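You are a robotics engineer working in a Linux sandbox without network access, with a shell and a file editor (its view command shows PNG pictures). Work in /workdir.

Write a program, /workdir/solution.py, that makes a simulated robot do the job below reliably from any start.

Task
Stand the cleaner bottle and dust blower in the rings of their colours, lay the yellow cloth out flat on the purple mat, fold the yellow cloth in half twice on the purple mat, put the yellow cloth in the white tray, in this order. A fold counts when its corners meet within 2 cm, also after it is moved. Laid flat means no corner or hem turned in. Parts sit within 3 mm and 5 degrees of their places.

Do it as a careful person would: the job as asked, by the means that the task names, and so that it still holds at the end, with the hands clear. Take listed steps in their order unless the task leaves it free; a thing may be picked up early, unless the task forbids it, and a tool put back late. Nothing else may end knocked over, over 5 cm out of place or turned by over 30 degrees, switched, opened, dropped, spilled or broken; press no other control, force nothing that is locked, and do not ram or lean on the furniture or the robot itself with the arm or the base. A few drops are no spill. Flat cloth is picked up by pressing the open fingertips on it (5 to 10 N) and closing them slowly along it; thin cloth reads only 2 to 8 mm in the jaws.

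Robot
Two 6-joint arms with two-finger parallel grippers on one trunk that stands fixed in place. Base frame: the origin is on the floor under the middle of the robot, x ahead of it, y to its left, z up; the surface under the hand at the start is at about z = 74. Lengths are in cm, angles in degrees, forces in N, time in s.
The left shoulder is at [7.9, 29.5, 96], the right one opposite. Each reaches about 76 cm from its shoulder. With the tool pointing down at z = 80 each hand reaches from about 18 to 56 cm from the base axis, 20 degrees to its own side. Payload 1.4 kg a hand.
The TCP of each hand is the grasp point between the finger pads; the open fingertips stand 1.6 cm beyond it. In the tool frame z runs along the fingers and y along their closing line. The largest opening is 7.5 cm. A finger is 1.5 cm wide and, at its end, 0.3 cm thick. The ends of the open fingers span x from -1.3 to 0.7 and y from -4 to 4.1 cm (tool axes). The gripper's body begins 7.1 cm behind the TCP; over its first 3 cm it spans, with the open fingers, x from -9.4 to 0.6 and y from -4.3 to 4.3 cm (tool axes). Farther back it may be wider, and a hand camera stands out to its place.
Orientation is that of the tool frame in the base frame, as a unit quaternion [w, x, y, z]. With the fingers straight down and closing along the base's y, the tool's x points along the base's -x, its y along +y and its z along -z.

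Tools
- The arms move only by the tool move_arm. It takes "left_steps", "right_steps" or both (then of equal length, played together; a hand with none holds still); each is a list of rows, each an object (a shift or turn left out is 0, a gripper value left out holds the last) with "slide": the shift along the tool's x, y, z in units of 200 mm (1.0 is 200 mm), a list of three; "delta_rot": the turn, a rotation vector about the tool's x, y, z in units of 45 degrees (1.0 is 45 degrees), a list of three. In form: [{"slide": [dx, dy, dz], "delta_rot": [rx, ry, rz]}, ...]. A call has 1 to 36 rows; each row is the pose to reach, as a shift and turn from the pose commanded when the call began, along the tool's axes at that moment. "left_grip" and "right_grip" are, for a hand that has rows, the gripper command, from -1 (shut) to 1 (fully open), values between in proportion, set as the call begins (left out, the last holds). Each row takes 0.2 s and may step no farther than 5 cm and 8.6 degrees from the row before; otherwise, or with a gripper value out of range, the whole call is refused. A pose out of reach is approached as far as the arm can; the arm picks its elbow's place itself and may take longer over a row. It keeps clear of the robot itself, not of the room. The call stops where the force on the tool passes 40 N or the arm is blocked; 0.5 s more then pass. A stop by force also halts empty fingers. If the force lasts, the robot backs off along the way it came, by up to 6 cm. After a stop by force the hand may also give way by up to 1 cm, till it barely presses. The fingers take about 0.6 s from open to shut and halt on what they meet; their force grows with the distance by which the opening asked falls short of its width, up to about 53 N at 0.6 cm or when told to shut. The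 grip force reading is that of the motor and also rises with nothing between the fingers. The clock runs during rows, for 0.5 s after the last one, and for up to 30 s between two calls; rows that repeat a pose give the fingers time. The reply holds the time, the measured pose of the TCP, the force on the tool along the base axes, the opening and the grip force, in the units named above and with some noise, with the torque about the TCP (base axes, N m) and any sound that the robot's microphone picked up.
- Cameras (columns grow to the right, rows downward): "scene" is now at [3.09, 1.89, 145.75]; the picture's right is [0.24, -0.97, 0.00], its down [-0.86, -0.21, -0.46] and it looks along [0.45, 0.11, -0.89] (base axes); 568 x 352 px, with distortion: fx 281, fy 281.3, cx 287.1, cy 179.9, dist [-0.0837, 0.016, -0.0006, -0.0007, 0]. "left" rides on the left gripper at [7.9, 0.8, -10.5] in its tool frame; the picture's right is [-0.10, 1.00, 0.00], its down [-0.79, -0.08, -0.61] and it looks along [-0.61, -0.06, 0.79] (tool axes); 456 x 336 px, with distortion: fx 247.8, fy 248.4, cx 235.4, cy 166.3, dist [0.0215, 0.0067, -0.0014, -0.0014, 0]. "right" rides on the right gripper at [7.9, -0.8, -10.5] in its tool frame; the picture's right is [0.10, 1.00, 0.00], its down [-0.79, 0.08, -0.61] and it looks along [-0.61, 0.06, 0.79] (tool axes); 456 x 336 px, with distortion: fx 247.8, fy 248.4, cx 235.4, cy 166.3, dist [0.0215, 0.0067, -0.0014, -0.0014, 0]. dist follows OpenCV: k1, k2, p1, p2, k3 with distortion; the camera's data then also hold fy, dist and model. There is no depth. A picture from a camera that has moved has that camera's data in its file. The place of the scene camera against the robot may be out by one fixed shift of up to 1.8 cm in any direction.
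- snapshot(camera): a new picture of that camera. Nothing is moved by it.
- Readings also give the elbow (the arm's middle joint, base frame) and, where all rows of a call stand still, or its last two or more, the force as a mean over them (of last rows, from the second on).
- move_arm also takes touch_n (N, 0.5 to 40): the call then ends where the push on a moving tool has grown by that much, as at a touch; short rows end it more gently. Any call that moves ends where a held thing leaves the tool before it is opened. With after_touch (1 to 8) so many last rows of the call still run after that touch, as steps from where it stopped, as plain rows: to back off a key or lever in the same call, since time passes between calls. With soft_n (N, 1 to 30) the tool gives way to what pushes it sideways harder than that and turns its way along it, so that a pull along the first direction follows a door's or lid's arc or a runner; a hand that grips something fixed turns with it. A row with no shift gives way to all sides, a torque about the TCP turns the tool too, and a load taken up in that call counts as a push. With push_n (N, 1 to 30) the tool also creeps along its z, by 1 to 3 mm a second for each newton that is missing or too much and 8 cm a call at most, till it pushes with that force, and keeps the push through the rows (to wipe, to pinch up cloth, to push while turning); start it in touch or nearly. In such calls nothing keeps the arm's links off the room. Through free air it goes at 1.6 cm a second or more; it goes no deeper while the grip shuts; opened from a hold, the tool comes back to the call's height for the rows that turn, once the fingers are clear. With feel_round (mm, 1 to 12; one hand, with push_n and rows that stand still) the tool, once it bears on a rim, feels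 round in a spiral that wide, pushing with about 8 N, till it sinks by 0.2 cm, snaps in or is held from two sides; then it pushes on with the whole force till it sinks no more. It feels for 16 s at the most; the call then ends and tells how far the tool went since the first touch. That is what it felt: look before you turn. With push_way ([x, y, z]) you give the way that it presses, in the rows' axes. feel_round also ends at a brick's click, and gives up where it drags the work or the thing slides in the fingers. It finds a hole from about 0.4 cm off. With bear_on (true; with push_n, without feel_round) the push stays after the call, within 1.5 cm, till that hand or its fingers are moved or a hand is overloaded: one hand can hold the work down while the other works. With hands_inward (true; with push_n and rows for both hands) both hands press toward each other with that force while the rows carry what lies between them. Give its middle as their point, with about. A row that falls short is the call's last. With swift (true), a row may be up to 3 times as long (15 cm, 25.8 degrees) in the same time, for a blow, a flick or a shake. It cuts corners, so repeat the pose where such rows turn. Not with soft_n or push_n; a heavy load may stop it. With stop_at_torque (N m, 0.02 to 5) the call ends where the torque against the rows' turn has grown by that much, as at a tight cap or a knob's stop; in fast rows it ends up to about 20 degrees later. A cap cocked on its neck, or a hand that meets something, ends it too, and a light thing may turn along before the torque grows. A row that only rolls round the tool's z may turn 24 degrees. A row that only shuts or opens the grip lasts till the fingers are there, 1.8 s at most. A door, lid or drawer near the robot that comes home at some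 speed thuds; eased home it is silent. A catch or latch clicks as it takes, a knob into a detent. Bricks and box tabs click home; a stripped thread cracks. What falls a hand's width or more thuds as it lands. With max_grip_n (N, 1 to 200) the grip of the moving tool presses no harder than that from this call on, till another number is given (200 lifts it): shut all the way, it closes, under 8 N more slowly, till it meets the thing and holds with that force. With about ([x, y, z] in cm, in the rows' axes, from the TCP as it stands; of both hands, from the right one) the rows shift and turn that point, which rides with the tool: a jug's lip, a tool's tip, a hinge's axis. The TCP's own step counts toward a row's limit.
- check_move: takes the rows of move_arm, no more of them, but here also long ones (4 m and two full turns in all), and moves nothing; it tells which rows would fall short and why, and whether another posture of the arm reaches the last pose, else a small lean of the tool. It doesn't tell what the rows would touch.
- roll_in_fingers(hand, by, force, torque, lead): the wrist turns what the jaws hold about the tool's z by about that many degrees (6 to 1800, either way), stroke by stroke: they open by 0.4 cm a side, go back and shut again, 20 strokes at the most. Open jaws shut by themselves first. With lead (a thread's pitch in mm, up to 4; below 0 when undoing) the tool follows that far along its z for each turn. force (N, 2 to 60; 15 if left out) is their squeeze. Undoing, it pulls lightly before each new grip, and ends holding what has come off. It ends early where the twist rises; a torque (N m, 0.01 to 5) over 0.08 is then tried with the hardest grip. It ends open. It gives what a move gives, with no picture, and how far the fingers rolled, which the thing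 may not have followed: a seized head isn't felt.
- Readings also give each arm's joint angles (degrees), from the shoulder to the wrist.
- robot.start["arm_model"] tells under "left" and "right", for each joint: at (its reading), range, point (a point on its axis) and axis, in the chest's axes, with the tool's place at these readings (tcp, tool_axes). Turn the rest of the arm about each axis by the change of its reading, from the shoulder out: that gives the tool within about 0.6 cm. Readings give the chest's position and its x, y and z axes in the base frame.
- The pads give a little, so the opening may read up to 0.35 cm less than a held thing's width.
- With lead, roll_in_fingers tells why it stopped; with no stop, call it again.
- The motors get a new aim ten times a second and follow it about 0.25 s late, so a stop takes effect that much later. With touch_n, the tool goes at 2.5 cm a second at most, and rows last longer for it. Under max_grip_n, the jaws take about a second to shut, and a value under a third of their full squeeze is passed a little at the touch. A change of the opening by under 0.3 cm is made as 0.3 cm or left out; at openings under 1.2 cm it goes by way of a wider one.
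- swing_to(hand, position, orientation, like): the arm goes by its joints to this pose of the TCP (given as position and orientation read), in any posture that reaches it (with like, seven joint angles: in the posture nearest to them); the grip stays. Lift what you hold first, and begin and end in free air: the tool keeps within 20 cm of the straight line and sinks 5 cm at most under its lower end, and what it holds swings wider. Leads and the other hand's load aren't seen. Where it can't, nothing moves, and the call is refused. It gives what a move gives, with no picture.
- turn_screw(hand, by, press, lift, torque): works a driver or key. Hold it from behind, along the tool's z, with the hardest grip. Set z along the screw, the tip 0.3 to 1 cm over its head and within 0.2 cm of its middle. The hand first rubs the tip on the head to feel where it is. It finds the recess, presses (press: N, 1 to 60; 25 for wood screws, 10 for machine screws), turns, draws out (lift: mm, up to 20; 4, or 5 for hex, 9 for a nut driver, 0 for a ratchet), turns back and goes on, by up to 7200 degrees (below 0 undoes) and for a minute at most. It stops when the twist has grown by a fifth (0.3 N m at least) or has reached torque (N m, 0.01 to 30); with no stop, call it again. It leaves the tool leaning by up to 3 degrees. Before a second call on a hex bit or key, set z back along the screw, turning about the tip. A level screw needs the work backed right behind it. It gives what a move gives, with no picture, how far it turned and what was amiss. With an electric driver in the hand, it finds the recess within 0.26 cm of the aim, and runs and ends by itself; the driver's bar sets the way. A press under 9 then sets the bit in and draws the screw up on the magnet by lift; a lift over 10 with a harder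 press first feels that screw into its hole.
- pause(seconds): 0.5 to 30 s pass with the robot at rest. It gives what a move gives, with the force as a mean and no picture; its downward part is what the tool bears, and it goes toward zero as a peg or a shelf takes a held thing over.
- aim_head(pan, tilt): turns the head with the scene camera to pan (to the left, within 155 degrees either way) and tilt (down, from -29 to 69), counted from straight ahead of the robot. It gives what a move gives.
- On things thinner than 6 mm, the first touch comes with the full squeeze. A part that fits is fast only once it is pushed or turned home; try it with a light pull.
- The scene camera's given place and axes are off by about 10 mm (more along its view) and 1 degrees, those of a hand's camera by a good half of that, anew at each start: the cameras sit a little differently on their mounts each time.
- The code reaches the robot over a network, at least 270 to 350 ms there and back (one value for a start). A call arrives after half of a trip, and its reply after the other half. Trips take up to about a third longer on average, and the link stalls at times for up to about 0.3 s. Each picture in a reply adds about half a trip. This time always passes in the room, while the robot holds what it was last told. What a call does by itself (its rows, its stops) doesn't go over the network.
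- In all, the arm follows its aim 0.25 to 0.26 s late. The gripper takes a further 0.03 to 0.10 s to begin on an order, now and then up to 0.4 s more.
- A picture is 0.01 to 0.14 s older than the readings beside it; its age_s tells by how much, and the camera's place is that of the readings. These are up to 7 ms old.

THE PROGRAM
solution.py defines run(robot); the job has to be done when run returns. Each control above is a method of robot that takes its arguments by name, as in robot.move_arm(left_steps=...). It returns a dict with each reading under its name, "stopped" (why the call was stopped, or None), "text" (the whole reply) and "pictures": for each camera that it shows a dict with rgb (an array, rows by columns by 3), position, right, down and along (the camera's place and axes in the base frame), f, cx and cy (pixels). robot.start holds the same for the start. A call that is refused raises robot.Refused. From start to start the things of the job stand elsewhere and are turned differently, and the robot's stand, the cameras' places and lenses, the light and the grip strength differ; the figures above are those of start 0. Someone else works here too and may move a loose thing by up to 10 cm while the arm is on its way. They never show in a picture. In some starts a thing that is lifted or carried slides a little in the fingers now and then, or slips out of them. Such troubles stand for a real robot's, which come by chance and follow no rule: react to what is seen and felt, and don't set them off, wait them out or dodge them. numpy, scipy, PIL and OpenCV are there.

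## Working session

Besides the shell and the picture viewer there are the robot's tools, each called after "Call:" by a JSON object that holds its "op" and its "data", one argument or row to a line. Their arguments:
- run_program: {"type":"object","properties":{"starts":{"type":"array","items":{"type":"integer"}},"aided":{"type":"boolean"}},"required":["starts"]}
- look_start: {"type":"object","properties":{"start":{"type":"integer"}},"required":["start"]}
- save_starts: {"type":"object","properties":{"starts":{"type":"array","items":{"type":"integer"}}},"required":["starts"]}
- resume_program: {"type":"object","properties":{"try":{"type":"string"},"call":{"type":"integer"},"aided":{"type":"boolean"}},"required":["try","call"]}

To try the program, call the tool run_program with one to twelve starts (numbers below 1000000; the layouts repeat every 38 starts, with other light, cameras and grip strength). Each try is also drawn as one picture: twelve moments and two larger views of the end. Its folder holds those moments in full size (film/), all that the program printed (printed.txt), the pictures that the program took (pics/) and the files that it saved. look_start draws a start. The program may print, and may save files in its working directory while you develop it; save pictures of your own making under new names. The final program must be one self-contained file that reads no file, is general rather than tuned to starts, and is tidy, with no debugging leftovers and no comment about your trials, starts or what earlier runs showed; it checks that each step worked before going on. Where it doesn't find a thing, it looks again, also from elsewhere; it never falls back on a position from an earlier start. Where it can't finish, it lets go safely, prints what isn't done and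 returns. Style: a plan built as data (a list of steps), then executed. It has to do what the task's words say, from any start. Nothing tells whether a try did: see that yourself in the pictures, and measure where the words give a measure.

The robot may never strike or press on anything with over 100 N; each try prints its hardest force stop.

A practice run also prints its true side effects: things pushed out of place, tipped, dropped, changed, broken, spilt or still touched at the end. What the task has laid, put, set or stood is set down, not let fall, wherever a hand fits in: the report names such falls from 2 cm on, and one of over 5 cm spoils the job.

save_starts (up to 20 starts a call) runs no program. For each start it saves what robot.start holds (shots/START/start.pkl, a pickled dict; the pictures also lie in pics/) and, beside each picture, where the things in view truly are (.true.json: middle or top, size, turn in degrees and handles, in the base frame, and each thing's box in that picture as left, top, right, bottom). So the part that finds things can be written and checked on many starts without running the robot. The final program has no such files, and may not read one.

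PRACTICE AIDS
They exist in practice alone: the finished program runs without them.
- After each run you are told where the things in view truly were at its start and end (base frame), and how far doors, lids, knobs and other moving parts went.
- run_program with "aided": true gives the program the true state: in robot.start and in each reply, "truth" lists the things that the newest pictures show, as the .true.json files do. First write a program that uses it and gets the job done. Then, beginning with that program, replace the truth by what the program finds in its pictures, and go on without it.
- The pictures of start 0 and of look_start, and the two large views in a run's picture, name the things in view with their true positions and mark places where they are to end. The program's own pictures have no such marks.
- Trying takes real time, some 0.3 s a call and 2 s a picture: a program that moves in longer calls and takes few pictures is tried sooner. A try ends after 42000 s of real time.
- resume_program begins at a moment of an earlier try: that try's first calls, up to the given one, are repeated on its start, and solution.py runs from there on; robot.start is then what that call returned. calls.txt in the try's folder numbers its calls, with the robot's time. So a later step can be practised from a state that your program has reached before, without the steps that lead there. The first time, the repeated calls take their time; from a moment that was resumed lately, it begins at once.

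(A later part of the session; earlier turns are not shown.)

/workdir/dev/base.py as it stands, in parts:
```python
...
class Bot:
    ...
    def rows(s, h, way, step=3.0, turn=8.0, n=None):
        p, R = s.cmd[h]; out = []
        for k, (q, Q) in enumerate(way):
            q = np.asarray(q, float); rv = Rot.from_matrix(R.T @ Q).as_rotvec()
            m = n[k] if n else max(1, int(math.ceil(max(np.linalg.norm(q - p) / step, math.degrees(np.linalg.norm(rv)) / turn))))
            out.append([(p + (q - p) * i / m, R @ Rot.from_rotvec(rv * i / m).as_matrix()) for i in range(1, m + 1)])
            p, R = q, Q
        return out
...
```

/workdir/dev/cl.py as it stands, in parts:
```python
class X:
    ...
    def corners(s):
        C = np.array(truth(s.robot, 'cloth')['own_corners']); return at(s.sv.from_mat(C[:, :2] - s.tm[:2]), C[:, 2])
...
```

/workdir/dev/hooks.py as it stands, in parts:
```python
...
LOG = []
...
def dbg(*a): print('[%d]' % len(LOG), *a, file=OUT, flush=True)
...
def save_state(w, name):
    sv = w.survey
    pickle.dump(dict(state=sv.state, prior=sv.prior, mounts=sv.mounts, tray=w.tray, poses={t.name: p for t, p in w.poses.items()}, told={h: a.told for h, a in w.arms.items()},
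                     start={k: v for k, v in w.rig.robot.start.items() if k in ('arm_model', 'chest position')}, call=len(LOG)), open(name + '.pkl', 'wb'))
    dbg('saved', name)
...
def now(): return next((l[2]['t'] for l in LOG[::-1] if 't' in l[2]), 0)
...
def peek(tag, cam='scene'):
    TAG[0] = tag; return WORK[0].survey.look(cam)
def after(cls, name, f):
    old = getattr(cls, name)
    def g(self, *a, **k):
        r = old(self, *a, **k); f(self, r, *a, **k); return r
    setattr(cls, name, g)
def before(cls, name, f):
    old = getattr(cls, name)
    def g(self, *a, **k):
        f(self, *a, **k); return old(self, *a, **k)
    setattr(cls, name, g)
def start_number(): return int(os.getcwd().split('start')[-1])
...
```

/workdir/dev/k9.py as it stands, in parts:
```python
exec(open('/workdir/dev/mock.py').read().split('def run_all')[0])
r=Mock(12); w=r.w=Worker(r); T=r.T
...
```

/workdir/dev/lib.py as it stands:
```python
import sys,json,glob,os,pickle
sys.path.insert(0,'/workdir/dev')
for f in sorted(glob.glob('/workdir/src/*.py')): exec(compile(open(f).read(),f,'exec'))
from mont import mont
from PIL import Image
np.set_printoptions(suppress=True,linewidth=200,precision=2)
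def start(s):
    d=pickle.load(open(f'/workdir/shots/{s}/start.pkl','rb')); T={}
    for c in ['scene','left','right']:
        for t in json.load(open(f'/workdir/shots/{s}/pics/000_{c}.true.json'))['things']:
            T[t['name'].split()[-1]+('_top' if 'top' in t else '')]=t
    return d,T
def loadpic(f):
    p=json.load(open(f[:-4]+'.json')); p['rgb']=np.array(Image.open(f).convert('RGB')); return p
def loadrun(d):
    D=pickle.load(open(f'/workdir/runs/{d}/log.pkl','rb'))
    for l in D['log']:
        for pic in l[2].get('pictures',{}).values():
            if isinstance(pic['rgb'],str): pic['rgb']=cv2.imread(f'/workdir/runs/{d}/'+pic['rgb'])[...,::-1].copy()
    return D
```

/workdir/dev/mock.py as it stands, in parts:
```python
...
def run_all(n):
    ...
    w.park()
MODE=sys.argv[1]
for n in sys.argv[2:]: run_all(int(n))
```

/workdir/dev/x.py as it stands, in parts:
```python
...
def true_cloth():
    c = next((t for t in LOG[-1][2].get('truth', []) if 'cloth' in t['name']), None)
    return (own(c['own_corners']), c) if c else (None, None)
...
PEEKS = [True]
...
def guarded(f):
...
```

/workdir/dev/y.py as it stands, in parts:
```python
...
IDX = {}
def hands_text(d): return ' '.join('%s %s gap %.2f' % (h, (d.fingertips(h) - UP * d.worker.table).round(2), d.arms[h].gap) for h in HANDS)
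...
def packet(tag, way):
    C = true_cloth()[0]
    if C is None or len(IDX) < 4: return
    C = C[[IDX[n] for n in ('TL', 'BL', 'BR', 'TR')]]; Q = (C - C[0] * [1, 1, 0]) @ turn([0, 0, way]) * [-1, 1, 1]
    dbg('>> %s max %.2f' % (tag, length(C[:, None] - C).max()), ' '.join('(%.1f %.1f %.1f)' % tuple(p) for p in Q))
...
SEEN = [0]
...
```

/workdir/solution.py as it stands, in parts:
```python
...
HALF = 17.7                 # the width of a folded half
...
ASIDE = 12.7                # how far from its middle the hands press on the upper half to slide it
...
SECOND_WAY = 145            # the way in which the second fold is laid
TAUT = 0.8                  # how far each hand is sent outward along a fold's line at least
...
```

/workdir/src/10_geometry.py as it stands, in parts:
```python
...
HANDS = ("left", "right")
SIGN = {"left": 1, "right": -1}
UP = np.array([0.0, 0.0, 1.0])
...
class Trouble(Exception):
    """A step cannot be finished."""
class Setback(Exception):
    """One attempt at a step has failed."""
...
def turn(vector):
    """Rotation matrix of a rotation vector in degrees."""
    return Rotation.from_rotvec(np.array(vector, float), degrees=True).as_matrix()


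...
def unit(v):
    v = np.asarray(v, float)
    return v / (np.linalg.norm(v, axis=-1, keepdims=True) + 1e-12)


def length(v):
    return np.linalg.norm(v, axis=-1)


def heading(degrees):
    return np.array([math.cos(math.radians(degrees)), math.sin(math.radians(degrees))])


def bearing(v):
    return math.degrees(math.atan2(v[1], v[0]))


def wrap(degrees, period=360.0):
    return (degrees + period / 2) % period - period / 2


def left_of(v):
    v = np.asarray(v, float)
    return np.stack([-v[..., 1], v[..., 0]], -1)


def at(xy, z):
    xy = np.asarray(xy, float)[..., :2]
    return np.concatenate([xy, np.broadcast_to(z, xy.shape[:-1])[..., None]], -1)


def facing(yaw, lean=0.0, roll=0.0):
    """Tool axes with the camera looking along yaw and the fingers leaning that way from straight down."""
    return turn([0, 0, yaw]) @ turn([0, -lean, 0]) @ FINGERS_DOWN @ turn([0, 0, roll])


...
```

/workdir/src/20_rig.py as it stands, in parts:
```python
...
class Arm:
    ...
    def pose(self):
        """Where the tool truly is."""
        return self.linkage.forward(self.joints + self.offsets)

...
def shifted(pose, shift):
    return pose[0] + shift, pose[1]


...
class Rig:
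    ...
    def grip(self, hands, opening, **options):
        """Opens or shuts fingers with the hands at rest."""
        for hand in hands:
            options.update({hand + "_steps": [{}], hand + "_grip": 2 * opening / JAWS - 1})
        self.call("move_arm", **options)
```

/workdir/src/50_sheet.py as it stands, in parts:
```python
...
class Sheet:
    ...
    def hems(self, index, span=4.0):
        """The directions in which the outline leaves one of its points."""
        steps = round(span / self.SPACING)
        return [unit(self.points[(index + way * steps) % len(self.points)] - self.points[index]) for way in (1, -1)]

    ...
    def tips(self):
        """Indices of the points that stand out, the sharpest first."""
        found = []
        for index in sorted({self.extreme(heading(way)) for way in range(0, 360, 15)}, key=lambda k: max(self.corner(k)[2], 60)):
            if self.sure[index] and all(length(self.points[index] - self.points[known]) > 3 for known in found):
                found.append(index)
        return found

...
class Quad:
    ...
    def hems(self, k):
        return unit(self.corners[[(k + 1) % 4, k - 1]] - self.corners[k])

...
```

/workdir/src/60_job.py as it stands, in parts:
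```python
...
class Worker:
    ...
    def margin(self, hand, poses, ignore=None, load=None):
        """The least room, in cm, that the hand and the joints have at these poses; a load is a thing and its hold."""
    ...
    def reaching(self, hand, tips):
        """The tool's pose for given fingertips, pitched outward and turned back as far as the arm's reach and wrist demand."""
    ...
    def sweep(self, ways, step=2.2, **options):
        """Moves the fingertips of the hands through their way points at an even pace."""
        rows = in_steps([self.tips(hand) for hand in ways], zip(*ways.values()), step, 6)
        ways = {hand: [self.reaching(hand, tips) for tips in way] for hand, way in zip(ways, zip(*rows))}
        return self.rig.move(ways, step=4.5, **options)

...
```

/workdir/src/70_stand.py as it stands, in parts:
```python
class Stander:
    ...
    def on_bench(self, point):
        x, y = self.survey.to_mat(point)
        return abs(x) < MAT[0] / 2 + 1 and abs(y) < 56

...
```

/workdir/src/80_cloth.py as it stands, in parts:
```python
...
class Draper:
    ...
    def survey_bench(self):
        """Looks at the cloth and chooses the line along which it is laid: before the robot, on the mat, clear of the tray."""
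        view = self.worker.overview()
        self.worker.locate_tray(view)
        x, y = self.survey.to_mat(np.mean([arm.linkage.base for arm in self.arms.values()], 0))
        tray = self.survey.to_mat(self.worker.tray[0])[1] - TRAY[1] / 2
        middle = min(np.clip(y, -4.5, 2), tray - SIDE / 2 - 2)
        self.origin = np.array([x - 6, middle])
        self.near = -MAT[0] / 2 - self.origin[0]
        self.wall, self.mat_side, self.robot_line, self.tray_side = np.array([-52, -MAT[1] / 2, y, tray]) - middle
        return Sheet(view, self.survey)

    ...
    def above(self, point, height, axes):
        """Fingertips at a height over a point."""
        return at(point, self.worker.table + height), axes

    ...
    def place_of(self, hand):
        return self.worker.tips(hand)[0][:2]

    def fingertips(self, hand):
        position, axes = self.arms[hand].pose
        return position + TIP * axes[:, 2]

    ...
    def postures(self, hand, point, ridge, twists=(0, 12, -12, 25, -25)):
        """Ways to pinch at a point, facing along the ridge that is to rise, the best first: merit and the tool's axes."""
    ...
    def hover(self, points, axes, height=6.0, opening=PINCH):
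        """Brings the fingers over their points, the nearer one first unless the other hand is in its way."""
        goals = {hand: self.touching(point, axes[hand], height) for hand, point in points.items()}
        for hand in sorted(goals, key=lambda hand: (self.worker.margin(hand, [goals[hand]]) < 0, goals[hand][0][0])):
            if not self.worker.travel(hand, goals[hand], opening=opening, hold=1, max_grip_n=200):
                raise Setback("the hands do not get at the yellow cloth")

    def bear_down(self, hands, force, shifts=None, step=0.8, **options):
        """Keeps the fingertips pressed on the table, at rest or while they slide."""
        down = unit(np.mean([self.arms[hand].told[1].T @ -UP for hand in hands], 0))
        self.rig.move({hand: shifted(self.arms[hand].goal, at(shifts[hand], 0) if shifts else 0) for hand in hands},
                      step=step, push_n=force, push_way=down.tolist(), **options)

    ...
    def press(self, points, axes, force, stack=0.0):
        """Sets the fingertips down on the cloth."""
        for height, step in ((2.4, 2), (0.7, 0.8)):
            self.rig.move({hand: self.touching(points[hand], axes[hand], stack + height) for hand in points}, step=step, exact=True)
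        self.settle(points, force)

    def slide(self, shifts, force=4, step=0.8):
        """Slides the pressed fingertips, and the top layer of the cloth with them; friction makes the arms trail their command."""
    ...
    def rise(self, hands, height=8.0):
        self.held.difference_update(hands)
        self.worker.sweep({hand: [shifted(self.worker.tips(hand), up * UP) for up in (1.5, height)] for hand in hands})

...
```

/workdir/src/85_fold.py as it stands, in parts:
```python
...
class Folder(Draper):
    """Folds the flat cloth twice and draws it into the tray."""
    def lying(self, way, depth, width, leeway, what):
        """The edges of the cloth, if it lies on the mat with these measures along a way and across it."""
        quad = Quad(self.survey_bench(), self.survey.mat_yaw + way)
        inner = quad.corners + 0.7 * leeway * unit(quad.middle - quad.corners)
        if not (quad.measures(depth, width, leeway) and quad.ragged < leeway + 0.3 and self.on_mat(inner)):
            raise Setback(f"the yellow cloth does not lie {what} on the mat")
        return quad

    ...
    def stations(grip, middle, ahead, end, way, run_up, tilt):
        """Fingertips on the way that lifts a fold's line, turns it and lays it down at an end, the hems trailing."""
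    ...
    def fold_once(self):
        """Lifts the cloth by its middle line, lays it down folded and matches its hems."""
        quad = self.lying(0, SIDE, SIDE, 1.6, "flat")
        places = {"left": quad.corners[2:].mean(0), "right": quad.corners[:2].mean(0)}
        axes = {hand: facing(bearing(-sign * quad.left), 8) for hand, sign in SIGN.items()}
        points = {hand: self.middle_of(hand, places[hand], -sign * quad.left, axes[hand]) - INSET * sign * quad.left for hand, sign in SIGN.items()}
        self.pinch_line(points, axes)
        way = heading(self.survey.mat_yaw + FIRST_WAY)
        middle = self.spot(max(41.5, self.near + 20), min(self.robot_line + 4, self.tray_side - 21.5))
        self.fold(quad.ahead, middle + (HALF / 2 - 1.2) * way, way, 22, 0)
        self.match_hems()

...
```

View /workdir/view/a.png

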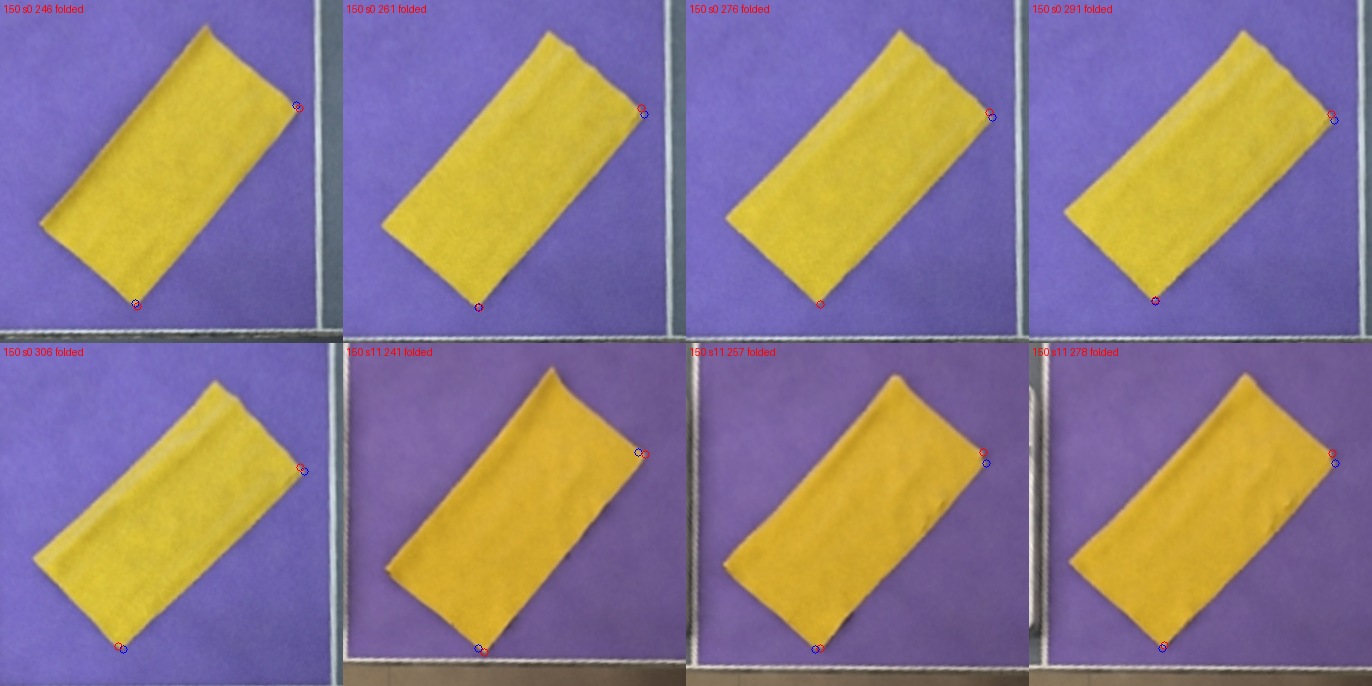

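```bash
cd /workdir && cat > dev/g7.py <<'E'
import sys,re,glob,numpy as np
np.set_printoptions(suppress=True,precision=1,linewidth=200)
for b in sys.argv[1:]:
  for f in sorted(glob.glob(f'/workdir/runs/{b}_start*/dbg.txt')):
    prev=None;sl=None;IDX=None;pr='';fo=''
    for l in open(f):
        if 'corners {' in l: IDX=eval(l.split('corners')[1]); prev=None
        if 'pressed' in l: pr=' '.join(re.findall(r'(left|right) off .*? h (\S+)',l)[k][0][0]+re.findall(r'(left|right) off .*? h (\S+)',l)[k][1] for k in range(len(re.findall(' h ',l))))
        if '  slide ' in l: sl={h:np.array(v.split(),float) for h,v in re.findall(r'(left|right) \[.*?\] by \[(.*?)\]',l)}; prs=pr
        if 'slide force' in l: fo=l.split('force')[1].strip()
        if '<folded>' in l and IDX:
            C=np.array([p.split() for p in re.findall(r'\((.*?)\)',l)],float)[:,:2]
            if prev is not None and sl:
                left=prev[IDX['BL']]-prev[IDX['BR']]; left/=np.linalg.norm(left); a=np.array([left[1],-left[0]]); d=(C-prev)@a; e=(C-prev)@left
                print(f.split('/')[-2],l.split()[0],fo,prs,*['| %s ask %4.1f T %4.1f B %4.1f (side ask %4.1f T %4.1f B %4.1f)'%(h[0],sl[h]@a,d[IDX['T'+h[0].upper()]],d[IDX['B'+h[0].upper()]],sl[h]@left,e[IDX['T'+h[0].upper()]],e[IDX['B'+h[0].upper()]]) for h in('left','right') if h in sl])
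            prev=C; sl=None
E
python dev/g7.py 149 150
```

```text
149_start10 [353]  l-0.20 r-0.15 | l ask  2.1 T  1.5 B  0.4 (side ask  0.6 T -0.7 B  0.0) | r ask  2.4 T  3.1 B  0.0 (side ask  0.6 T -0.4 B  0.1)
149_start10 [372]  l-0.21 r-0.19 | l ask  0.9 T  0.6 B  0.1 (side ask  0.0 T  0.2 B -0.1) | r ask -0.9 T -0.9 B  0.0 (side ask -0.0 T  0.1 B  0.0)
149_start12 [293]  l0.05 r0.25 | l ask  6.6 T  5.9 B  4.2 (side ask  1.1 T  1.8 B  1.5) | r ask  2.5 T  2.2 B  0.5 (side ask  0.8 T  1.9 B  1.9)
149_start12 [310]  l-0.00 r0.24 | l ask  3.3 T  2.8 B  1.7 (side ask  0.6 T  0.8 B  0.8) | r ask  1.2 T  1.4 B -0.0 (side ask  0.4 T  0.7 B  0.8)
149_start12 [331]  l-0.07 r0.24 | l ask  2.0 T  1.3 B  0.4 (side ask  0.1 T  0.6 B  0.2) | r ask -0.5 T -0.5 B -0.0 (side ask -0.0 T  0.3 B  0.1)
149_start12 [348]  l-0.07 r0.25 | l ask  1.2 T  0.3 B  0.1 (side ask  0.2 T  0.1 B  0.1) | r ask  0.4 T  0.6 B -0.1 (side ask  0.1 T  0.0 B -0.1)
149_start12 [368]  l-0.08 r0.23 | l ask  1.1 T  0.6 B  0.0 (side ask  0.1 T  0.2 B  0.0) | r ask -0.6 T -0.4 B  0.1 (side ask -0.0 T  0.1 B  0.1)
149_start15 [259]  l-0.17 r0.07 | l ask  1.7 T  1.0 B -0.1 (side ask  0.4 T -0.7 B -1.0) | r ask  2.7 T  3.0 B  3.0 (side ask  0.4 T -0.8 B -0.8)
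149_start15 [275]  l-0.23 r0.16 | l ask  1.3 T  0.1 B -0.0 (side ask  0.3 T -1.4 B -1.4) | r ask  2.5 T  3.3 B  3.3 (side ask  0.2 T -1.2 B -1.1)
149_start15 [293]  l-0.22 r0.17 | l ask  1.2 T  0.3 B  0.6 (side ask  0.2 T -1.6 B -0.2) | r ask  2.7 T  3.8 B  0.4 (side ask  0.1 T -1.6 B -0.0)
149_start15 [313]  l-0.24 r0.11 | l ask  0.7 T  0.3 B  0.0 (side ask  0.0 T  0.2 B  0.0) | r ask -1.0 T -0.3 B -0.3 (side ask -0.0 T  0.1 B  0.2)
149_start16 [273]  l-0.11 r0.04 | l ask  1.5 T  0.7 B -0.1 (side ask  0.4 T -0.4 B -0.1) | r ask  2.2 T  2.7 B  0.0 (side ask  0.3 T -0.7 B  0.0)
149_start16 [292]  l-0.11 r-0.02 | r ask -1.0 T -0.7 B  0.0 (side ask -0.0 T  0.1 B  0.0)
149_start21 [272]  l-0.04 r0.26 | l ask  2.3 T  1.9 B  1.9 (side ask  0.3 T -0.1 B  0.3) | r ask  1.4 T  1.3 B -0.1 (side ask  0.4 T  0.3 B  0.7)
149_start21 [288]  l-0.05 r0.25 | l ask  1.3 T  0.8 B  0.0 (side ask  0.1 T -0.2 B  0.0) | r ask  0.5 T  0.5 B  0.0 (side ask  0.0 T -0.1 B  0.0)
149_start21 [308]  l-0.08 r0.15 | l ask  1.1 T  0.7 B  0.1 (side ask  0.0 T  0.3 B  0.1) | r ask -0.6 T -0.3 B  0.0 (side ask -0.0 T -0.1 B  0.0)
149_start27 [247]  l0.10 r-0.02 | r ask  2.0 T  1.7 B  0.0 (side ask  0.0 T -0.4 B  0.0)
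149_start3 [297]  l0.01 r0.01 | l ask  1.2 T  1.1 B  0.0 (side ask  0.0 T  0.2 B  0.0) | r ask -1.6 T -1.3 B -0.1 (side ask -0.1 T  0.1 B  0.1)
149_start3 [317]  l0.00 r0.03 | l ask -0.4 T  0.0 B  0.0 (side ask  0.0 T  0.0 B  0.0) | r ask -0.6 T -0.4 B  0.0 (side ask -0.0 T  0.1 B  0.0)
149_start5 [256]  l-0.06 r0.08 | l ask  1.9 T  1.0 B -0.0 (side ask  0.6 T -0.1 B  0.4) | r ask  2.2 T  2.9 B -0.0 (side ask  0.5 T -0.4 B  0.4)
149_start5 [275]  l-0.05 r0.02 | l ask  0.6 T  0.2 B  0.0 (side ask  0.0 T  0.1 B  0.0) | r ask -1.4 T -1.3 B  0.0 (side ask -0.1 T  0.1 B  0.0)
149_start8 [284]  l0.31 r0.16 | l ask  1.9 T  1.6 B  1.0 (side ask  0.4 T -0.3 B  0.4) | r ask  2.1 T  2.5 B  0.0 (side ask  0.5 T -0.2 B  0.4)
149_start8 [303]  l0.30 r0.14 | l ask  1.0 T  0.5 B  0.0 (side ask -0.0 T  0.2 B  0.0) | r ask -0.6 T -0.5 B  0.0 (side ask  0.0 T  0.2 B  0.0)
150_start0 [261]  l0.16 r-0.05 | l ask  2.0 T  1.4 B  1.1 (side ask  0.4 T  0.1 B  0.3) | r ask  1.4 T  1.4 B -0.0 (side ask  0.4 T  0.1 B  0.4)
150_start0 [276]  l0.17 r-0.05 | l ask  1.4 T  1.3 B  1.2 (side ask  0.1 T  0.5 B  0.5) | r ask  0.1 T -0.0 B -0.0 (side ask  0.1 T  0.5 B  0.5)
150_start0 [291]  l0.17 r-0.07 | l ask  1.4 T  1.1 B  1.1 (side ask  0.1 T  0.4 B  0.5) | r ask  0.1 T -0.1 B -0.1 (side ask  0.1 T  0.4 B  0.4)
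150_start0 [306]  l0.17 r-0.05 | l ask  1.4 T  1.2 B  0.5 (side ask  0.2 T  0.4 B  0.1) | r ask  0.1 T -0.1 B -0.0 (side ask  0.1 T  0.4 B  0.1)
150_start0 [655]  l0.16 r-0.08 | l ask  1.1 T  0.4 B  0.1 (side ask  0.1 T  0.1 B -0.1) | r ask  0.4 T  0.1 B  0.0 (side ask  0.1 T -0.0 B  0.0)
150_start0 [669]  l0.19 r-0.05 | l ask  0.3 T -0.0 B  0.1 (side ask -0.1 T -0.1 B -0.1) | r ask  0.7 T  0.6 B  0.0 (side ask -0.0 T -0.1 B  0.0)
150_start0 [690]  l0.27 r-0.12 | l ask -0.0 T -0.8 B  0.1 (side ask -1.9 T -2.2 B -0.1) | r ask -0.0 T  0.5 B  0.0 (side ask -1.9 T -1.6 B  0.0)
150_start11 [257]  l-0.11 r0.18 | l ask  2.7 T  2.4 B  2.0 (side ask  0.4 T  0.0 B  0.6) | r ask  1.7 T  2.0 B  0.0 (side ask  0.4 T  0.2 B  0.6)
150_start11 [278]  l-0.11 r0.18 | l ask  1.4 T  0.9 B  0.4 (side ask  0.1 T  0.3 B  0.1) | r ask -0.3 T  0.1 B  0.0 (side ask  0.2 T  0.2 B  0.1)
150_start11 [297]  l-0.15 r0.06 | l ask  1.2 T  0.9 B  0.0 (side ask  0.2 T  0.2 B  0.0) | r ask -0.8 T -0.9 B  0.0 (side ask  0.6 T  0.8 B  0.0)
150_start13 [483]  l0.23 r0.36 | l ask  0.9 T  0.7 B  0.1 (side ask  0.1 T  0.1 B -0.1) | r ask  0.6 T  0.1 B  0.0 (side ask  0.1 T  0.1 B  0.0)
150_start13 [498]  l0.19 r0.35 | l ask  1.4 T  1.0 B  0.0 (side ask  0.1 T  0.3 B  0.0) | r ask  0.2 T -0.0 B  0.0 (side ask  0.1 T  0.4 B  0.0)
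150_start13 [519]  l0.28 r0.31 | l ask  0.0 T  0.2 B  0.0 (side ask  1.1 T  0.8 B  0.0) | r ask  0.0 T  0.1 B -0.0 (side ask  1.1 T  0.9 B  0.4)
150_start19 [335]  l0.00 r0.14 | l ask  2.0 T  1.3 B  1.0 (side ask  0.2 T -0.2 B  0.2) | r ask  1.7 T  1.6 B -0.1 (side ask  0.3 T -0.1 B  0.4)
150_start19 [357]  l0.04 r0.07 | l ask  0.0 T  0.2 B  0.0 (side ask  0.9 T  0.7 B  0.0) | r ask  0.0 T  0.2 B -0.1 (side ask  0.9 T  0.3 B  0.1)
150_start20 [279]  l-0.01 r0.08 | l ask  1.8 T  1.1 B  0.1 (side ask  0.3 T -0.5 B -0.0) | r ask  1.4 T  1.6 B  0.0 (side ask  0.2 T -0.2 B  0.0)
150_start20 [544]  l-0.01 r0.08 | l ask  2.1 T  1.6 B  0.7 (side ask  0.3 T -0.4 B  0.2) | r ask  1.8 T  1.8 B  0.0 (side ask  0.3 T -0.3 B  0.0)
150_start20 [560]  l-0.01 r0.11 | l ask  1.2 T  0.6 B -0.1 (side ask  0.1 T  0.2 B  0.0) | r ask  0.3 T  0.1 B  0.0 (side ask  0.1 T  0.2 B  0.0)
150_start30 [352]  l0.01 r0.07 | l ask  2.3 T  1.8 B  0.7 (side ask  0.4 T -0.1 B  0.2) | r ask  1.9 T  1.7 B  0.3 (side ask  0.4 T  0.0 B  0.3)
150_start30 [602]  l0.01 r0.15 | l ask  2.7 T  2.8 B  0.7 (side ask  0.3 T  0.6 B  0.2) | r ask  1.1 T  0.2 B -0.2 (side ask  0.4 T  0.9 B  0.6)
150_start30 [619]  l0.04 r0.08 | l ask -0.5 T -0.6 B  0.0 (side ask -0.3 T -0.4 B  0.0) | r ask  0.5 T  0.3 B  0.1 (side ask -0.1 T -0.1 B -0.3)
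150_start4 [256]  l0.08 r0.29 | l ask  2.4 T  1.9 B  0.2 (side ask  0.4 T  0.3 B  0.2) | r ask  1.4 T  1.3 B  0.2 (side ask  0.4 T  0.2 B  0.2)
150_start4 [277]  l0.19 r0.18 | l ask  0.0 T -0.2 B  0.0 (side ask -0.9 T -0.5 B  0.0) | r ask  0.0 T  0.1 B  0.0 (side ask -0.9 T -0.1 B  0.0)
150_start6 [249]  l-0.16 r-0.03 | l ask  3.3 T  2.9 B  1.8 (side ask  0.6 T  0.7 B  0.7) | r ask  1.5 T  1.1 B  0.2 (side ask  0.5 T  0.7 B  0.5)
150_start6 [265]  l-0.14 r-0.04 | l ask  1.6 T  1.2 B  0.1 (side ask  0.2 T -0.1 B  0.1) | r ask  1.4 T  1.2 B  0.0 (side ask  0.2 T -0.0 B  0.0)
150_start6 [283]  l-0.19 r-0.18 | l ask -0.3 T  0.0 B  0.0 (side ask  0.1 T  0.0 B  0.0) | r ask -1.0 T -0.8 B -0.6 (side ask  0.4 T  0.5 B  0.4)
150_start6 [302]  l-0.18 r-0.17 | l ask -0.3 T  0.0 B  0.0 (side ask  0.1 T  0.0 B  0.0) | r ask -0.8 T -0.6 B  0.0 (side ask  0.2 T  0.3 B  0.0)
150_start6 [643]  l-0.17 r-0.04 | l ask  3.0 T  3.0 B  2.0 (side ask  0.5 T  0.7 B  0.7) | r ask  1.1 T  0.5 B -0.1 (side ask  0.4 T  0.9 B  0.7)
150_start6 [659]  l-0.15 r0.01 | l ask  1.2 T  0.6 B  0.0 (side ask  0.1 T -0.1 B  0.0) | r ask  0.6 T  0.7 B  0.0 (side ask  0.1 T -0.0 B  0.0)
150_start7 [272]  l-0.24 r-0.02 | l ask  1.4 T  1.2 B  0.1 (side ask  0.2 T  0.6 B -0.1) | r ask -0.7 T -0.6 B  0.0 (side ask  0.6 T  0.5 B  0.0)
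150_start9 [286]  l-0.16 r0.11 | l ask  2.5 T  2.3 B  1.6 (side ask  0.4 T  0.2 B  0.3) | r ask  1.1 T  1.1 B  1.0 (side ask  0.4 T  0.3 B  0.4)
150_start9 [302]  l-0.18 r0.21 | l ask  1.2 T  0.6 B  0.0 (side ask  0.1 T -0.2 B  0.0) | r ask  0.6 T  0.8 B  0.0 (side ask  0.1 T -0.1 B  0.0)
150_start9 [550]  l-0.18 r0.10 | l ask  2.0 T  1.2 B  1.0 (side ask  0.4 T -0.6 B -0.3) | r ask  1.6 T  1.5 B -0.1 (side ask  0.3 T -0.3 B  0.2)
150_start9 [572]  l-0.11 r0.17 | l ask -0.0 T  0.2 B -0.5 (side ask  0.9 T  0.6 B  0.2) | r ask -0.0 T  0.1 B  0.0 (side ask  0.9 T  0.3 B  0.0)
```

```bash
cd /workdir && cat > dev/e104.py <<'E'
def _saved(name):
    def f(s, r, *a): save_state(s.worker, '%s%d' % (name, len(LOG)))
    return f
after(Folder, 'fold_once', _saved('strip')); after(Folder, 'fold_twice', _saved('packet'))
after(Spreader, 'lay_roughly', lambda s, r: TAG.__setitem__(0, 'rough'))
after(Spreader, 'trail', lambda s, r: TAG.__setitem__(0, 'trail'))
after(Spreader, 'lay', lambda s, r, *a: TAG.__setitem__(0, 'zed'))
after(Spreader, 'stretch', lambda s, r, *a: TAG.__setitem__(0, 'stretched'))
after(Spreader, 'smooth', lambda s, r, *a: TAG.__setitem__(0, 'smoothed'))
run = guarded(whole)
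CAP = [620, 500]
def _cap(s, *a):
    if isinstance(s, Spreader) and now() > CAP[0]: raise Trouble('time cap')
before(Spreader, 'lay_by_hem', _cap); before(Spreader, 'open_out', _cap); before(Spreader, 'trail', _cap)
def _cap2(s, *a):
    if now() > CAP[0] + 90: raise Trouble('time cap')
before(Spreader, 'mend', _cap2)
def _again(s):
    dbg('== ATTEMPT t=%.0f' % now())
    if now() > CAP[1]: raise Trouble('time cap')
before(Spreader, 'spread', _again)
def slide_upper(self, quad, depths, shifts):
    force = 4 if start_number() % 2 else 2; dbg('slide force', force)
    points = {hand: quad.corners[1:3].mean(0) - depths[hand] * quad.ahead + sign * ASIDE * quad.left for hand, sign in SIGN.items()}
    ends = {hand: self.above(points[hand] + shifts[hand] + 2.5 * quad.ahead, 0, facing(bearing(-quad.left), 8)) for hand in HANDS}
    axes = {hand: self.worker.reaching(hand, end)[1] for hand, end in ends.items()}
    self.hover(points, axes, 3.5, opening=0)
    self.press(points, axes, force, 0.3)
    self.slide({hand: shift for hand, shift in shifts.items() if length(shift) > 0.15}, force)
    self.bear_down(HANDS, force, {hand: 1.2 * sign * quad.left for hand, sign in SIGN.items()}, 0.4, hold=1)
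    self.rise(HANDS, 5)
Folder.slide_upper = slide_upper
_match = Folder.match_hems
def match_hems(s):
    try: _match(s)
    except Setback as e:
        if 'hems' not in str(e): raise
Folder.match_hems = match_hems
SL = []
def _count(s, *a):
    SL.append(1)
    if len(SL) > 5 or now() > 880: raise Setback('hems (cap)')
before(Folder, 'slide_upper', _count)
#VARIANTS
BASE = [(28, 17.3, .3), (14, 14.1, .7), (8, 9.5, 1), (3.5, 4.5, 1), (1, 2, 1), (0, 1.5, 1)]
def DRAG(h): return [(28, 17.3, .3), (16, 14.1, .7), (10.5, 9.5, 1), (6.5, 4.5, 1), (4, h, 1), (-3, h, 1)]
OVER = [(28, 17.3, .3), (16, 14.1, .7), (10.5, 9.5, 1.2), (6, 5.5, 1.55), (2.5, 4.5, 1.55), (0, 1.5, 1)]
VARIANTS = dict(base=(BASE, 30, 0, 0), t45=(BASE, 45, 0, 0), drag45=(DRAG(1.3), 45, 0, 0), drag30=(DRAG(.8), 30, 0, 0), over=(OVER, 42, 0, 0),
                yawp=(BASE, 30, 13, 0), yawm=(BASE, 30, -13, 0), wide=(BASE, 30, 0, .7))
def variant_rows(s, grips, middle, ahead, end, way, name, lift):
    path, tilt, yaw, extra = VARIANTS[name]; ways = {}
    for hand, (point, axes) in grips.items():
        point = middle + (max(length(point - middle) + TAUT, HALF / 2 - 0.2) + extra) * unit(point - middle); rows = []
        for place, height, turned, tilted in lift + [(end - b * way, h, 1, t) for b, h, t in path]:
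            spin = turn(UP * turned * (wrap(bearing(way) - bearing(ahead)) + yaw))
            rows.append(s.above(place + spin[:2, :2] @ (point - middle), height, turn(at(left_of(heading(bearing(way) + yaw)), 0) * tilt * tilted) @ spin @ axes))
        ways[hand] = rows
    return ways
def vary(s, ahead, end, way, names, note):
    grips = {hand: (s.place_of(hand), s.worker.tips(hand)[1]) for hand in HANDS}
    middle = np.mean([point for point, _ in grips.values()], 0); hung = end - 28 * way
    lift = [(middle, 10, 0, 0), ((2 * middle + hung) / 3, 18, 0.3, 0), (hung, 21.5, 1, 0)]
    for name in names:
        ways = variant_rows(s, grips, middle, ahead, end, way, name, lift)
        s.carry({hand: rows[:3] for hand, rows in ways.items()}, step=2, hold=2)
        if name is names[0]: note('hung')
        s.carry({hand: rows[3:] for hand, rows in ways.items()}, step=1.6, hold=1)
        note('V ' + name)
        lift = [(end - 5 * way, 10, 1, .3), (end - 15 * way, 19, 1, 0), (hung, 21.5, 1, 0)]
    s.rig.grip(HANDS, 3)
    s.worker.sweep({hand: [shifted(rows[-1], at(way * VARIANTS[name][1] / 10, 2))] for hand, rows in ways.items()}, step=1.5)
    s.rise(HANDS)
#END
_fold0 = Folder.fold
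def fold(s, ahead, end, way, run_up, tilt):
    if not tilt: return _fold0(s, ahead, end, way, run_up, tilt)
    def note(tag): peek(tag.replace(' ', '')); packet(tag, bearing(way)); dbg('     ', hands_text(s), 'apart %.1f' % length(s.fingertips('left') - s.fingertips('right')))
    names = list(VARIANTS)[:7]; k = start_number() % 7
    vary(s, ahead, end, way, names[k:] + names[:k] + ['wide', 't45' if start_number() // 2 % 2 else 'base'], note)
Folder.fold = fold
_carry2 = Folder.carry
def carry(s, ways, **k):
    PEEKS.clear()
    try: _carry2(s, ways, **k)
    finally: PEEKS.append(1)
Folder.carry = carry
def turn_top(s, quad, shift):
    point = quad.corners[3] + 5 * quad.hems(3).sum(0)
    merit, axes = s.postures('right', point, point - s.arms['right'].linkage.base, (0, 25, -25))[0]
    s.hover({'right': point}, {'right': axes}, 4.5, opening=0)
    force = 4 if start_number() % 2 else 2
    s.press({'right': point}, {'right': axes}, force, 0.6)
    s.slide({'right': shift}, force)
    s.rise(['right'], 6)
_check = Folder.check_corners
def check_corners(s, hand, quad, floor, longest):
    for again in (0, 1):
        try: _check(s, hand, quad, floor, longest); ok = True
        except Setback: ok = False
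        dbg('== %s %s seen %.2f longest %.1f t=%.0f' % ('TRAY' if floor else 'FOLD', 'ok' if ok else 'BAD', SEEN[0], quad.sides.max(), now()))
        C = true_cloth()[0]
        if floor or again or C is None: break
        P = {n: C[k, :2] for n, k in IDX.items()}; shift = (P['TL'] + P['BL']) / 2 - (P['TR'] + P['BR']) / 2
        if length(shift) < .6: break
        dbg('>> turn top by', shift @ turn([0, 0, s.survey.mat_yaw + SECOND_WAY])[:2, :2] * [-1, 1]); turn_top(s, quad, shift)
        quad = s.lying(SECOND_WAY, HALF, HALF, 2.2, "folded twice")
Folder.check_corners = check_corners
E
sed -e 's/^MODE=sys.argv\[1\]/_t=open("\/workdir\/dev\/e104.py").read(); exec(_t[_t.index("#VARIANTS"):_t.index("#END")]); _f0=Folder.fold; Folder.fold=lambda s,a,e,w,r,t: vary(s,a,e,w,list(VARIANTS),print) if t else _f0(s,a,e,w,r,t)\nMODE=sys.argv[1]/' dev/mock.py > dev/mock2.py; time python dev/mock2.py F 5 27 2 2>&1 | cut -c1-200
```

```text
start 5 mat [59.6  3.6] tray [-14.   38.3]
   reach True [41, 41]
   flat True
     hover<slide_upper<match_hems<fold_once<step {'room': '-0.4@14/17'}
     press<slide_upper<match_hems<fold_once<step {'room': '-0.2@0/1'}
     press<slide_upper<match_hems<fold_once<step {'room': '-0.2@2/3'}
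     bear_down<settle<press<slide_upper<match_hems<fold_once<step {'room': '-0.2@0/4'}
     bear_down<settle<press<slide_upper<match_hems<fold_once<step {'room': '-0.2@0/4'}
     bear_down<slide<slide_upper<match_hems<fold_once<step {'room': '-0.2@0/4'}
     bear_down<slide<slide_upper<match_hems<fold_once<step {'room': '-0.2@0/1'}
   side 0.6
   side 0.6
   fold1 ok 160s
hung
V base
     vary<<lambda><fold<fold_twice<step {'right free': '-3.2@28/30'}
V t45
     vary<<lambda><fold<fold_twice<step {'right free': '-0.7@0/22'}
     vary<<lambda><fold<fold_twice<step {'right free': '-5.6@31/33'}
V drag45
     vary<<lambda><fold<fold_twice<step {'right free': '-2.6@0/23'}
     vary<<lambda><fold<fold_twice<step {'right free': '-1.8@32/34'}
V drag30
     vary<<lambda><fold<fold_twice<step {'right free': '-4.1@25/31'}
V over
V yawp
     vary<<lambda><fold<fold_twice<step {'right free': '-0.5@30/32'}
V yawm
V wide
     vary<<lambda><fold<fold_twice<step {'right free': '-0.1@1/3'}
     rise<vary<<lambda><fold<fold_twice<step {'right free': '-0.0@0/4'}
   fold2 ok 169s
     grip<draw_into_tray<step {'left free': '-0.6@0/1'}
     draw_into_tray<step {'left free': '-0.5@0/6'}
   tray ok 44s
start 27 mat [54.6 -6.4] tray [-14.   38.3]
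   reach True [42, 40]
   flat True
     bear_down<slide_upper<match_hems<fold_once<step {'left free': '-0.8@2/4'}
     rise<slide_upper<match_hems<fold_once<step {'left free': '-0.8@0/3'}
   side 0.6
     bear_down<slide<slide_upper<match_hems<fold_once<step {'left free': '-0.1@1/3'}
     bear_down<slide<slide_upper<match_hems<fold_once<step {'left free': '-0.1@0/1'}
     bear_down<slide_upper<match_hems<fold_once<step {'left free': '-1.0@2/4'}
     rise<slide_upper<match_hems<fold_once<step {'left free': '-1.0@0/3'}
   side 0.6
   fold1 ok 162s
hung
V base
     vary<<lambda><fold<fold_twice<step {'right free': '-3.2@32/34'}
V t45
     vary<<lambda><fold<fold_twice<step {'right free': '-0.7@0/23'}
     vary<<lambda><fold<fold_twice<step {'left free': '-1.5@35/36', 'right free': '-5.6@35/36'}
     vary<<lambda><fold<fold_twice<step {'left free': '-1.5@0/1', 'right free': '-5.6@0/1'}
V drag45
     vary<<lambda><fold<fold_twice<step {'right free': '-2.1@0/23'}
     vary<<lambda><fold<fold_twice<step {'left free': '-0.7@1/3', 'right free': '-1.8@1/3'}
V drag30
     vary<<lambda><fold<fold_twice<step {'right free': '-4.1@30/36'}
V over
V yawp
     vary<<lambda><fold<fold_twice<step {'left slack': '-2.2@14/36'}
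     vary<<lambda><fold<fold_twice<step {'right free': '-0.5@3/5'}
V yawm
V wide
     grip<vary<<lambda><fold<fold_twice<step {'left free': '-0.4@0/1'}
     vary<<lambda><fold<fold_twice<step {'left free': '-0.2@0/3', 'right free': '-0.1@1/3'}
     rise<vary<<lambda><fold<fold_twice<step {'right free': '-0.0@0/4'}
   fold2 ok 178s
     grip<draw_into_tray<step {'left free': '-0.8@0/1'}
     draw_into_tray<step {'left free': '-0.8@0/6'}
   tray ok 45s
start 2 mat [49.6  8.6] tray [-14.   38.3]
   reach True [40, 42]
   flat True
     bear_down<slide_upper<match_hems<fold_once<step {'left free': '-0.7@2/4'}
     rise<slide_upper<match_hems<fold_once<step {'left free': '-0.7@0/3'}
   side 0.6
     bear_down<slide_upper<match_hems<fold_once<step {'left free': '-0.9@2/4'}
     rise<slide_upper<match_hems<fold_once<step {'left free': '-0.9@0/3'}
   side 0.6
   fold1 ok 158s
hung
V base
     vary<<lambda><fold<fold_twice<step {'right free': '-3.2@30/32'}
V t45
     vary<<lambda><fold<fold_twice<step {'right free': '-0.7@0/22'}
     vary<<lambda><fold<fold_twice<step {'right free': '-5.6@33/35'}
V drag45
     vary<<lambda><fold<fold_twice<step {'right free': '-2.6@0/23'}
     vary<<lambda><fold<fold_twice<step {'right free': '-1.8@34/36'}
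V drag30
     vary<<lambda><fold<fold_twice<step {'right free': '-4.1@27/33'}
V over
V yawp
     vary<<lambda><fold<fold_twice<step {'right free': '-0.5@33/35'}
V yawm
V wide
     vary<<lambda><fold<fold_twice<step {'right free': '-0.1@1/3'}
     rise<vary<<lambda><fold<fold_twice<step {'right free': '-0.0@0/4'}
   fold2 ok 168s
     draw_into_tray<step {'left free': '-0.5@19/36'}
     grip<draw_into_tray<step {'left free': '-0.7@0/1'}
     draw_into_tray<step {'left free': '-0.6@0/6'}
   tray ok 45s
real	0m7.585s
user	0m7.711s
sys	0m0.116s
```

```bash
cd /workdir && cat > dev/mock3.py <<'E'
_t=open('/workdir/dev/mock.py').read(); exec(_t[:_t.index('MODE=sys.argv[1]')])
_f0=Folder.fold
def fold(s,ahead,end,way,run_up,tilt):
    grips={hand:(s.place_of(hand),s.worker.tips(hand)[1]) for hand in HANDS}; middle=np.mean([p for p,_ in grips.values()],0)
    print('near',round(s.near,1),'robot_line',round(s.robot_line,1),'tray_side',round(s.tray_side,1),'mat_side',round(s.mat_side,1),'end',s.on_bench(end).round(1))
    for hand,grip in grips.items():
        out=[]
        for row in s.stations(grip,middle,ahead,end,way,run_up,tilt):
            tips=s.above(*row); pose=s.worker.reaching(hand,tips)
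            out.append('%s p%.0f m%.1f'%(tips[0][:2].round(),np.degrees(np.arccos(min(1,pose[1][:,2]@tips[1][:,2]))),s.worker.margin(hand,[pose])))
        print('  ',hand,grip[1][:,2].round(2),*out)
    _f0(s,ahead,end,way,run_up,tilt)
Folder.fold=fold
MODE='F'
for n in sys.argv[1:]: run_all(int(n))
E
python dev/mock3.py 5 27 2 | grep -E "^(near|start|   (left|right))"; cat src/20_rig.py | sed -n 1,60p
```

```text
start 5 mat [59.6  3.6] tray [-14.   38.3]
near 25.0 robot_line 0.0 tray_side 29.1 mat_side -21.0 end [49.9  9.9]
   left [ 0.   -0.14 -0.99] [45. 16.] p0 m7.9 [38. 14.] p0 m5.9 [23.  4.] p0 m5.1 [23.  4.] p0 m4.4 [28. 10.] p0 m7.7 [32. 14.] p0 m7.6 [35. 18.] p0 m7.0 [37. 20.] p0 m4.5 [37. 20.] p0 m4.0
   right [-0.    0.14 -0.99] [ 45. -16.] p0 m7.9 [ 46. -18.] p0 m3.0 [ 48. -18.] p7 m1.8 [ 48. -18.] p2 m2.0 [ 54. -11.] p6 m1.9 [57. -7.] p12 m1.9 [60. -3.] p18 m1.9 [62. -1.] p23 m1.9 [63. -1.] p25 m1.9
near 25.0 robot_line 0.0 tray_side 29.1 mat_side -21.0 end [39.  8.]
   left [-0.22 -0.26 -0.94] [51. 11.] p2 m1.9 [56.  7.] p18 m2.7 [67. -1.] p45 m2.7 [67. -1.] p34 m2.7 [55.  7.] p0 m3.4 [50. 11.] p0 m2.9 [47. 13.] p0 m2.3 [45. 15.] p0 m1.9 [44. 15.] p0 m1.9
   right [ 0.36  0.43 -0.83] [40. -2.] p0 m6.6 [45. -7.] p0 m6.4 [ 57. -15.] p0 m6.1 [ 57. -15.] p0 m11.8 [46. -7.] p0 m6.8 [41. -4.] p0 m6.4 [37. -1.] p0 m4.9 [35.  0.] p0 m2.4 [34.  1.] p0 m1.6
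start 27 mat [54.6 -6.4] tray [-14.   38.3]
near 20.0 robot_line 4.4 tray_side 23.5 mat_side -26.6 end [46.4  7.9]
   left [-0.   -0.14 -0.99] [45. 12.] p0 m7.5 [36.  9.] p0 m5.7 [20. -3.] p0 m4.3 [20. -3.] p0 m3.3 [25.  3.] p0 m4.2 [29.  8.] p0 m5.4 [32. 11.] p0 m4.1 [33. 13.] p0 m1.8 [34. 14.] p0 m0.9
   right [ 0.    0.14 -0.99] [ 45. -21.] p0 m8.2 [ 45. -23.] p0 m3.6 [ 45. -24.] p4 m1.8 [ 45. -24.] p0 m2.1 [ 50. -18.] p0 m2.0 [ 54. -13.] p2 m2.0 [ 57. -10.] p6 m1.9 [58. -8.] p10 m1.9 [59. -7.] p12 m1.9
near 20.0 robot_line 4.4 tray_side 23.5 mat_side -26.6 end [39.   2.5]
   left [-0.22 -0.26 -0.94] [47.  4.] p3 m2.3 [54. -1.] p24 m2.7 [ 67. -11.] p68 m2.0 [ 67. -11.] p58 m2.1 [55. -3.] p5 m2.0 [51.  1.] p0 m5.7 [47.  3.] p0 m3.0 [45.  5.] p0 m0.4 [44.  5.] p0 m-0.3
   right [ 0.36  0.43 -0.83] [36. -9.] p0 m5.5 [ 43. -14.] p0 m8.4 [ 57. -25.] p0 m5.6 [ 57. -25.] p0 m11.6 [ 45. -17.] p0 m7.8 [ 41. -14.] p0 m5.9 [ 37. -11.] p0 m4.9 [ 35. -10.] p0 m2.4 [34. -9.] p0 m1.6
start 2 mat [49.6  8.6] tray [-14.   38.3]
near 15.0 robot_line -4.1 tray_side 30.0 mat_side -20.1 end [46.4  5.8]
   left [ 0.   -0.14 -0.99] [45. 21.] p0 m8.2 [37. 16.] p0 m6.2 [20.  4.] p0 m5.2 [20.  4.] p0 m3.3 [25. 10.] p0 m4.2 [29. 14.] p0 m5.4 [32. 18.] p0 m4.5 [33. 20.] p0 m4.5 [34. 20.] p0 m4.0
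   right [-0.    0.14 -0.99] [ 45. -12.] p0 m7.5 [ 45. -15.] p0 m3.2 [ 45. -18.] p4 m1.8 [ 45. -18.] p0 m2.0 [ 50. -11.] p2 m1.9 [54. -7.] p5 m1.9 [57. -3.] p11 m1.9 [58. -1.] p15 m1.9 [59. -1.] p17 m1.9
near 15.0 robot_line -4.1 tray_side 30.0 mat_side -20.1 end [39.   3.9]
   left [-0.22 -0.26 -0.94] [47. 11.] p1 m2.0 [54.  7.] p20 m2.5 [67. -1.] p54 m2.2 [67. -1.] p44 m2.5 [55.  7.] p0 m3.0 [51. 11.] p0 m7.8 [47. 13.] p0 m4.9 [45. 15.] p0 m2.4 [44. 15.] p0 m1.9
   right [ 0.36  0.43 -0.83] [36. -2.] p0 m5.4 [43. -7.] p0 m7.2 [ 57. -15.] p0 m6.1 [ 57. -15.] p0 m12.1 [46. -7.] p0 m5.0 [41. -4.] p0 m3.5 [37. -1.] p0 m3.3 [35.  0.] p0 m2.4 [34.  1.] p0 m1.6


# ---------------------------------------------------------------- the robot

# Balls (x, y, z, radius in the tool's frame) that cover a finger, from its inner face on, and the rest of the hand.
FINGER_BALLS = np.array([(0, 0.15, 1, 0.6), (-1, 0.7, -2, 1.4), (-1, 1, -5.5, 1.5), (-4, 1, -5.5, 1.5), (-8, 1, -7, 1.5)])
HAND_BALLS = np.array([(-4.4, 0, -12, 4.6), (-4.4, 0, -17, 4.5), (8, 0, -11, 2.4)])
LIMB_RADII = (7.0, 5.5, 4.5)


def hand_balls(opening=JAWS):
    finger = FINGER_BALLS + [0, opening / 2, 0, 0]
    return np.vstack([finger, finger * [1, -1, 1, 1], HAND_BALLS])


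def room_between(a, b):
    """The least distance between two sets of balls."""
    return (length(a[:, None, :3] - b[:, :3]) - a[:, 3:] - b[:, 3]).min()


class Arm:
    """One arm: its linkage, its calibration and the pose that it was last told."""

    def __init__(self, hand, start):
        self.hand = hand
        self.linkage = Linkage(start["arm_model"][hand], np.array(start["chest position"], float))
        self.offsets = np.zeros(6)
        self.take(start)
        self.told = self.read
        self.adrift = False

    def take(self, reply):
        w, x, y, z = reply[self.hand + "_orientation"]
        self.read = np.array(reply[self.hand + "_position"], float), Rotation.from_quat([x, y, z, w]).as_matrix()
        self.joints = self.linkage.inverse(*self.read)
        self.gap = reply[self.hand + "_finger_gap"]
        self.force = np.array(reply.get(self.hand + "_mean force", reply[self.hand + "_ft_force"]), float)

    @property
    def pose(self):
        """Where the tool truly is."""
        return self.linkage.forward(self.joints + self.offsets)

    @property
    def goal(self):
        """Where the tool would truly be if it had followed its last command exactly."""
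        return self.linkage.forward(self.linkage.inverse(*self.told) + self.offsets)

    def command_for(self, pose):
        q = self.linkage.inverse(*pose)
        if q[2] <= self.linkage.crook:
            return pose
        return self.linkage.forward(q - self.offsets)

    def slack(self, pose):
        return self.linkage.slack(self.linkage.inverse(*pose) - self.offsets)

    def bearing_to(self, point):
        return bearing(np.asarray(point)[:2] - self.linkage.base)
```

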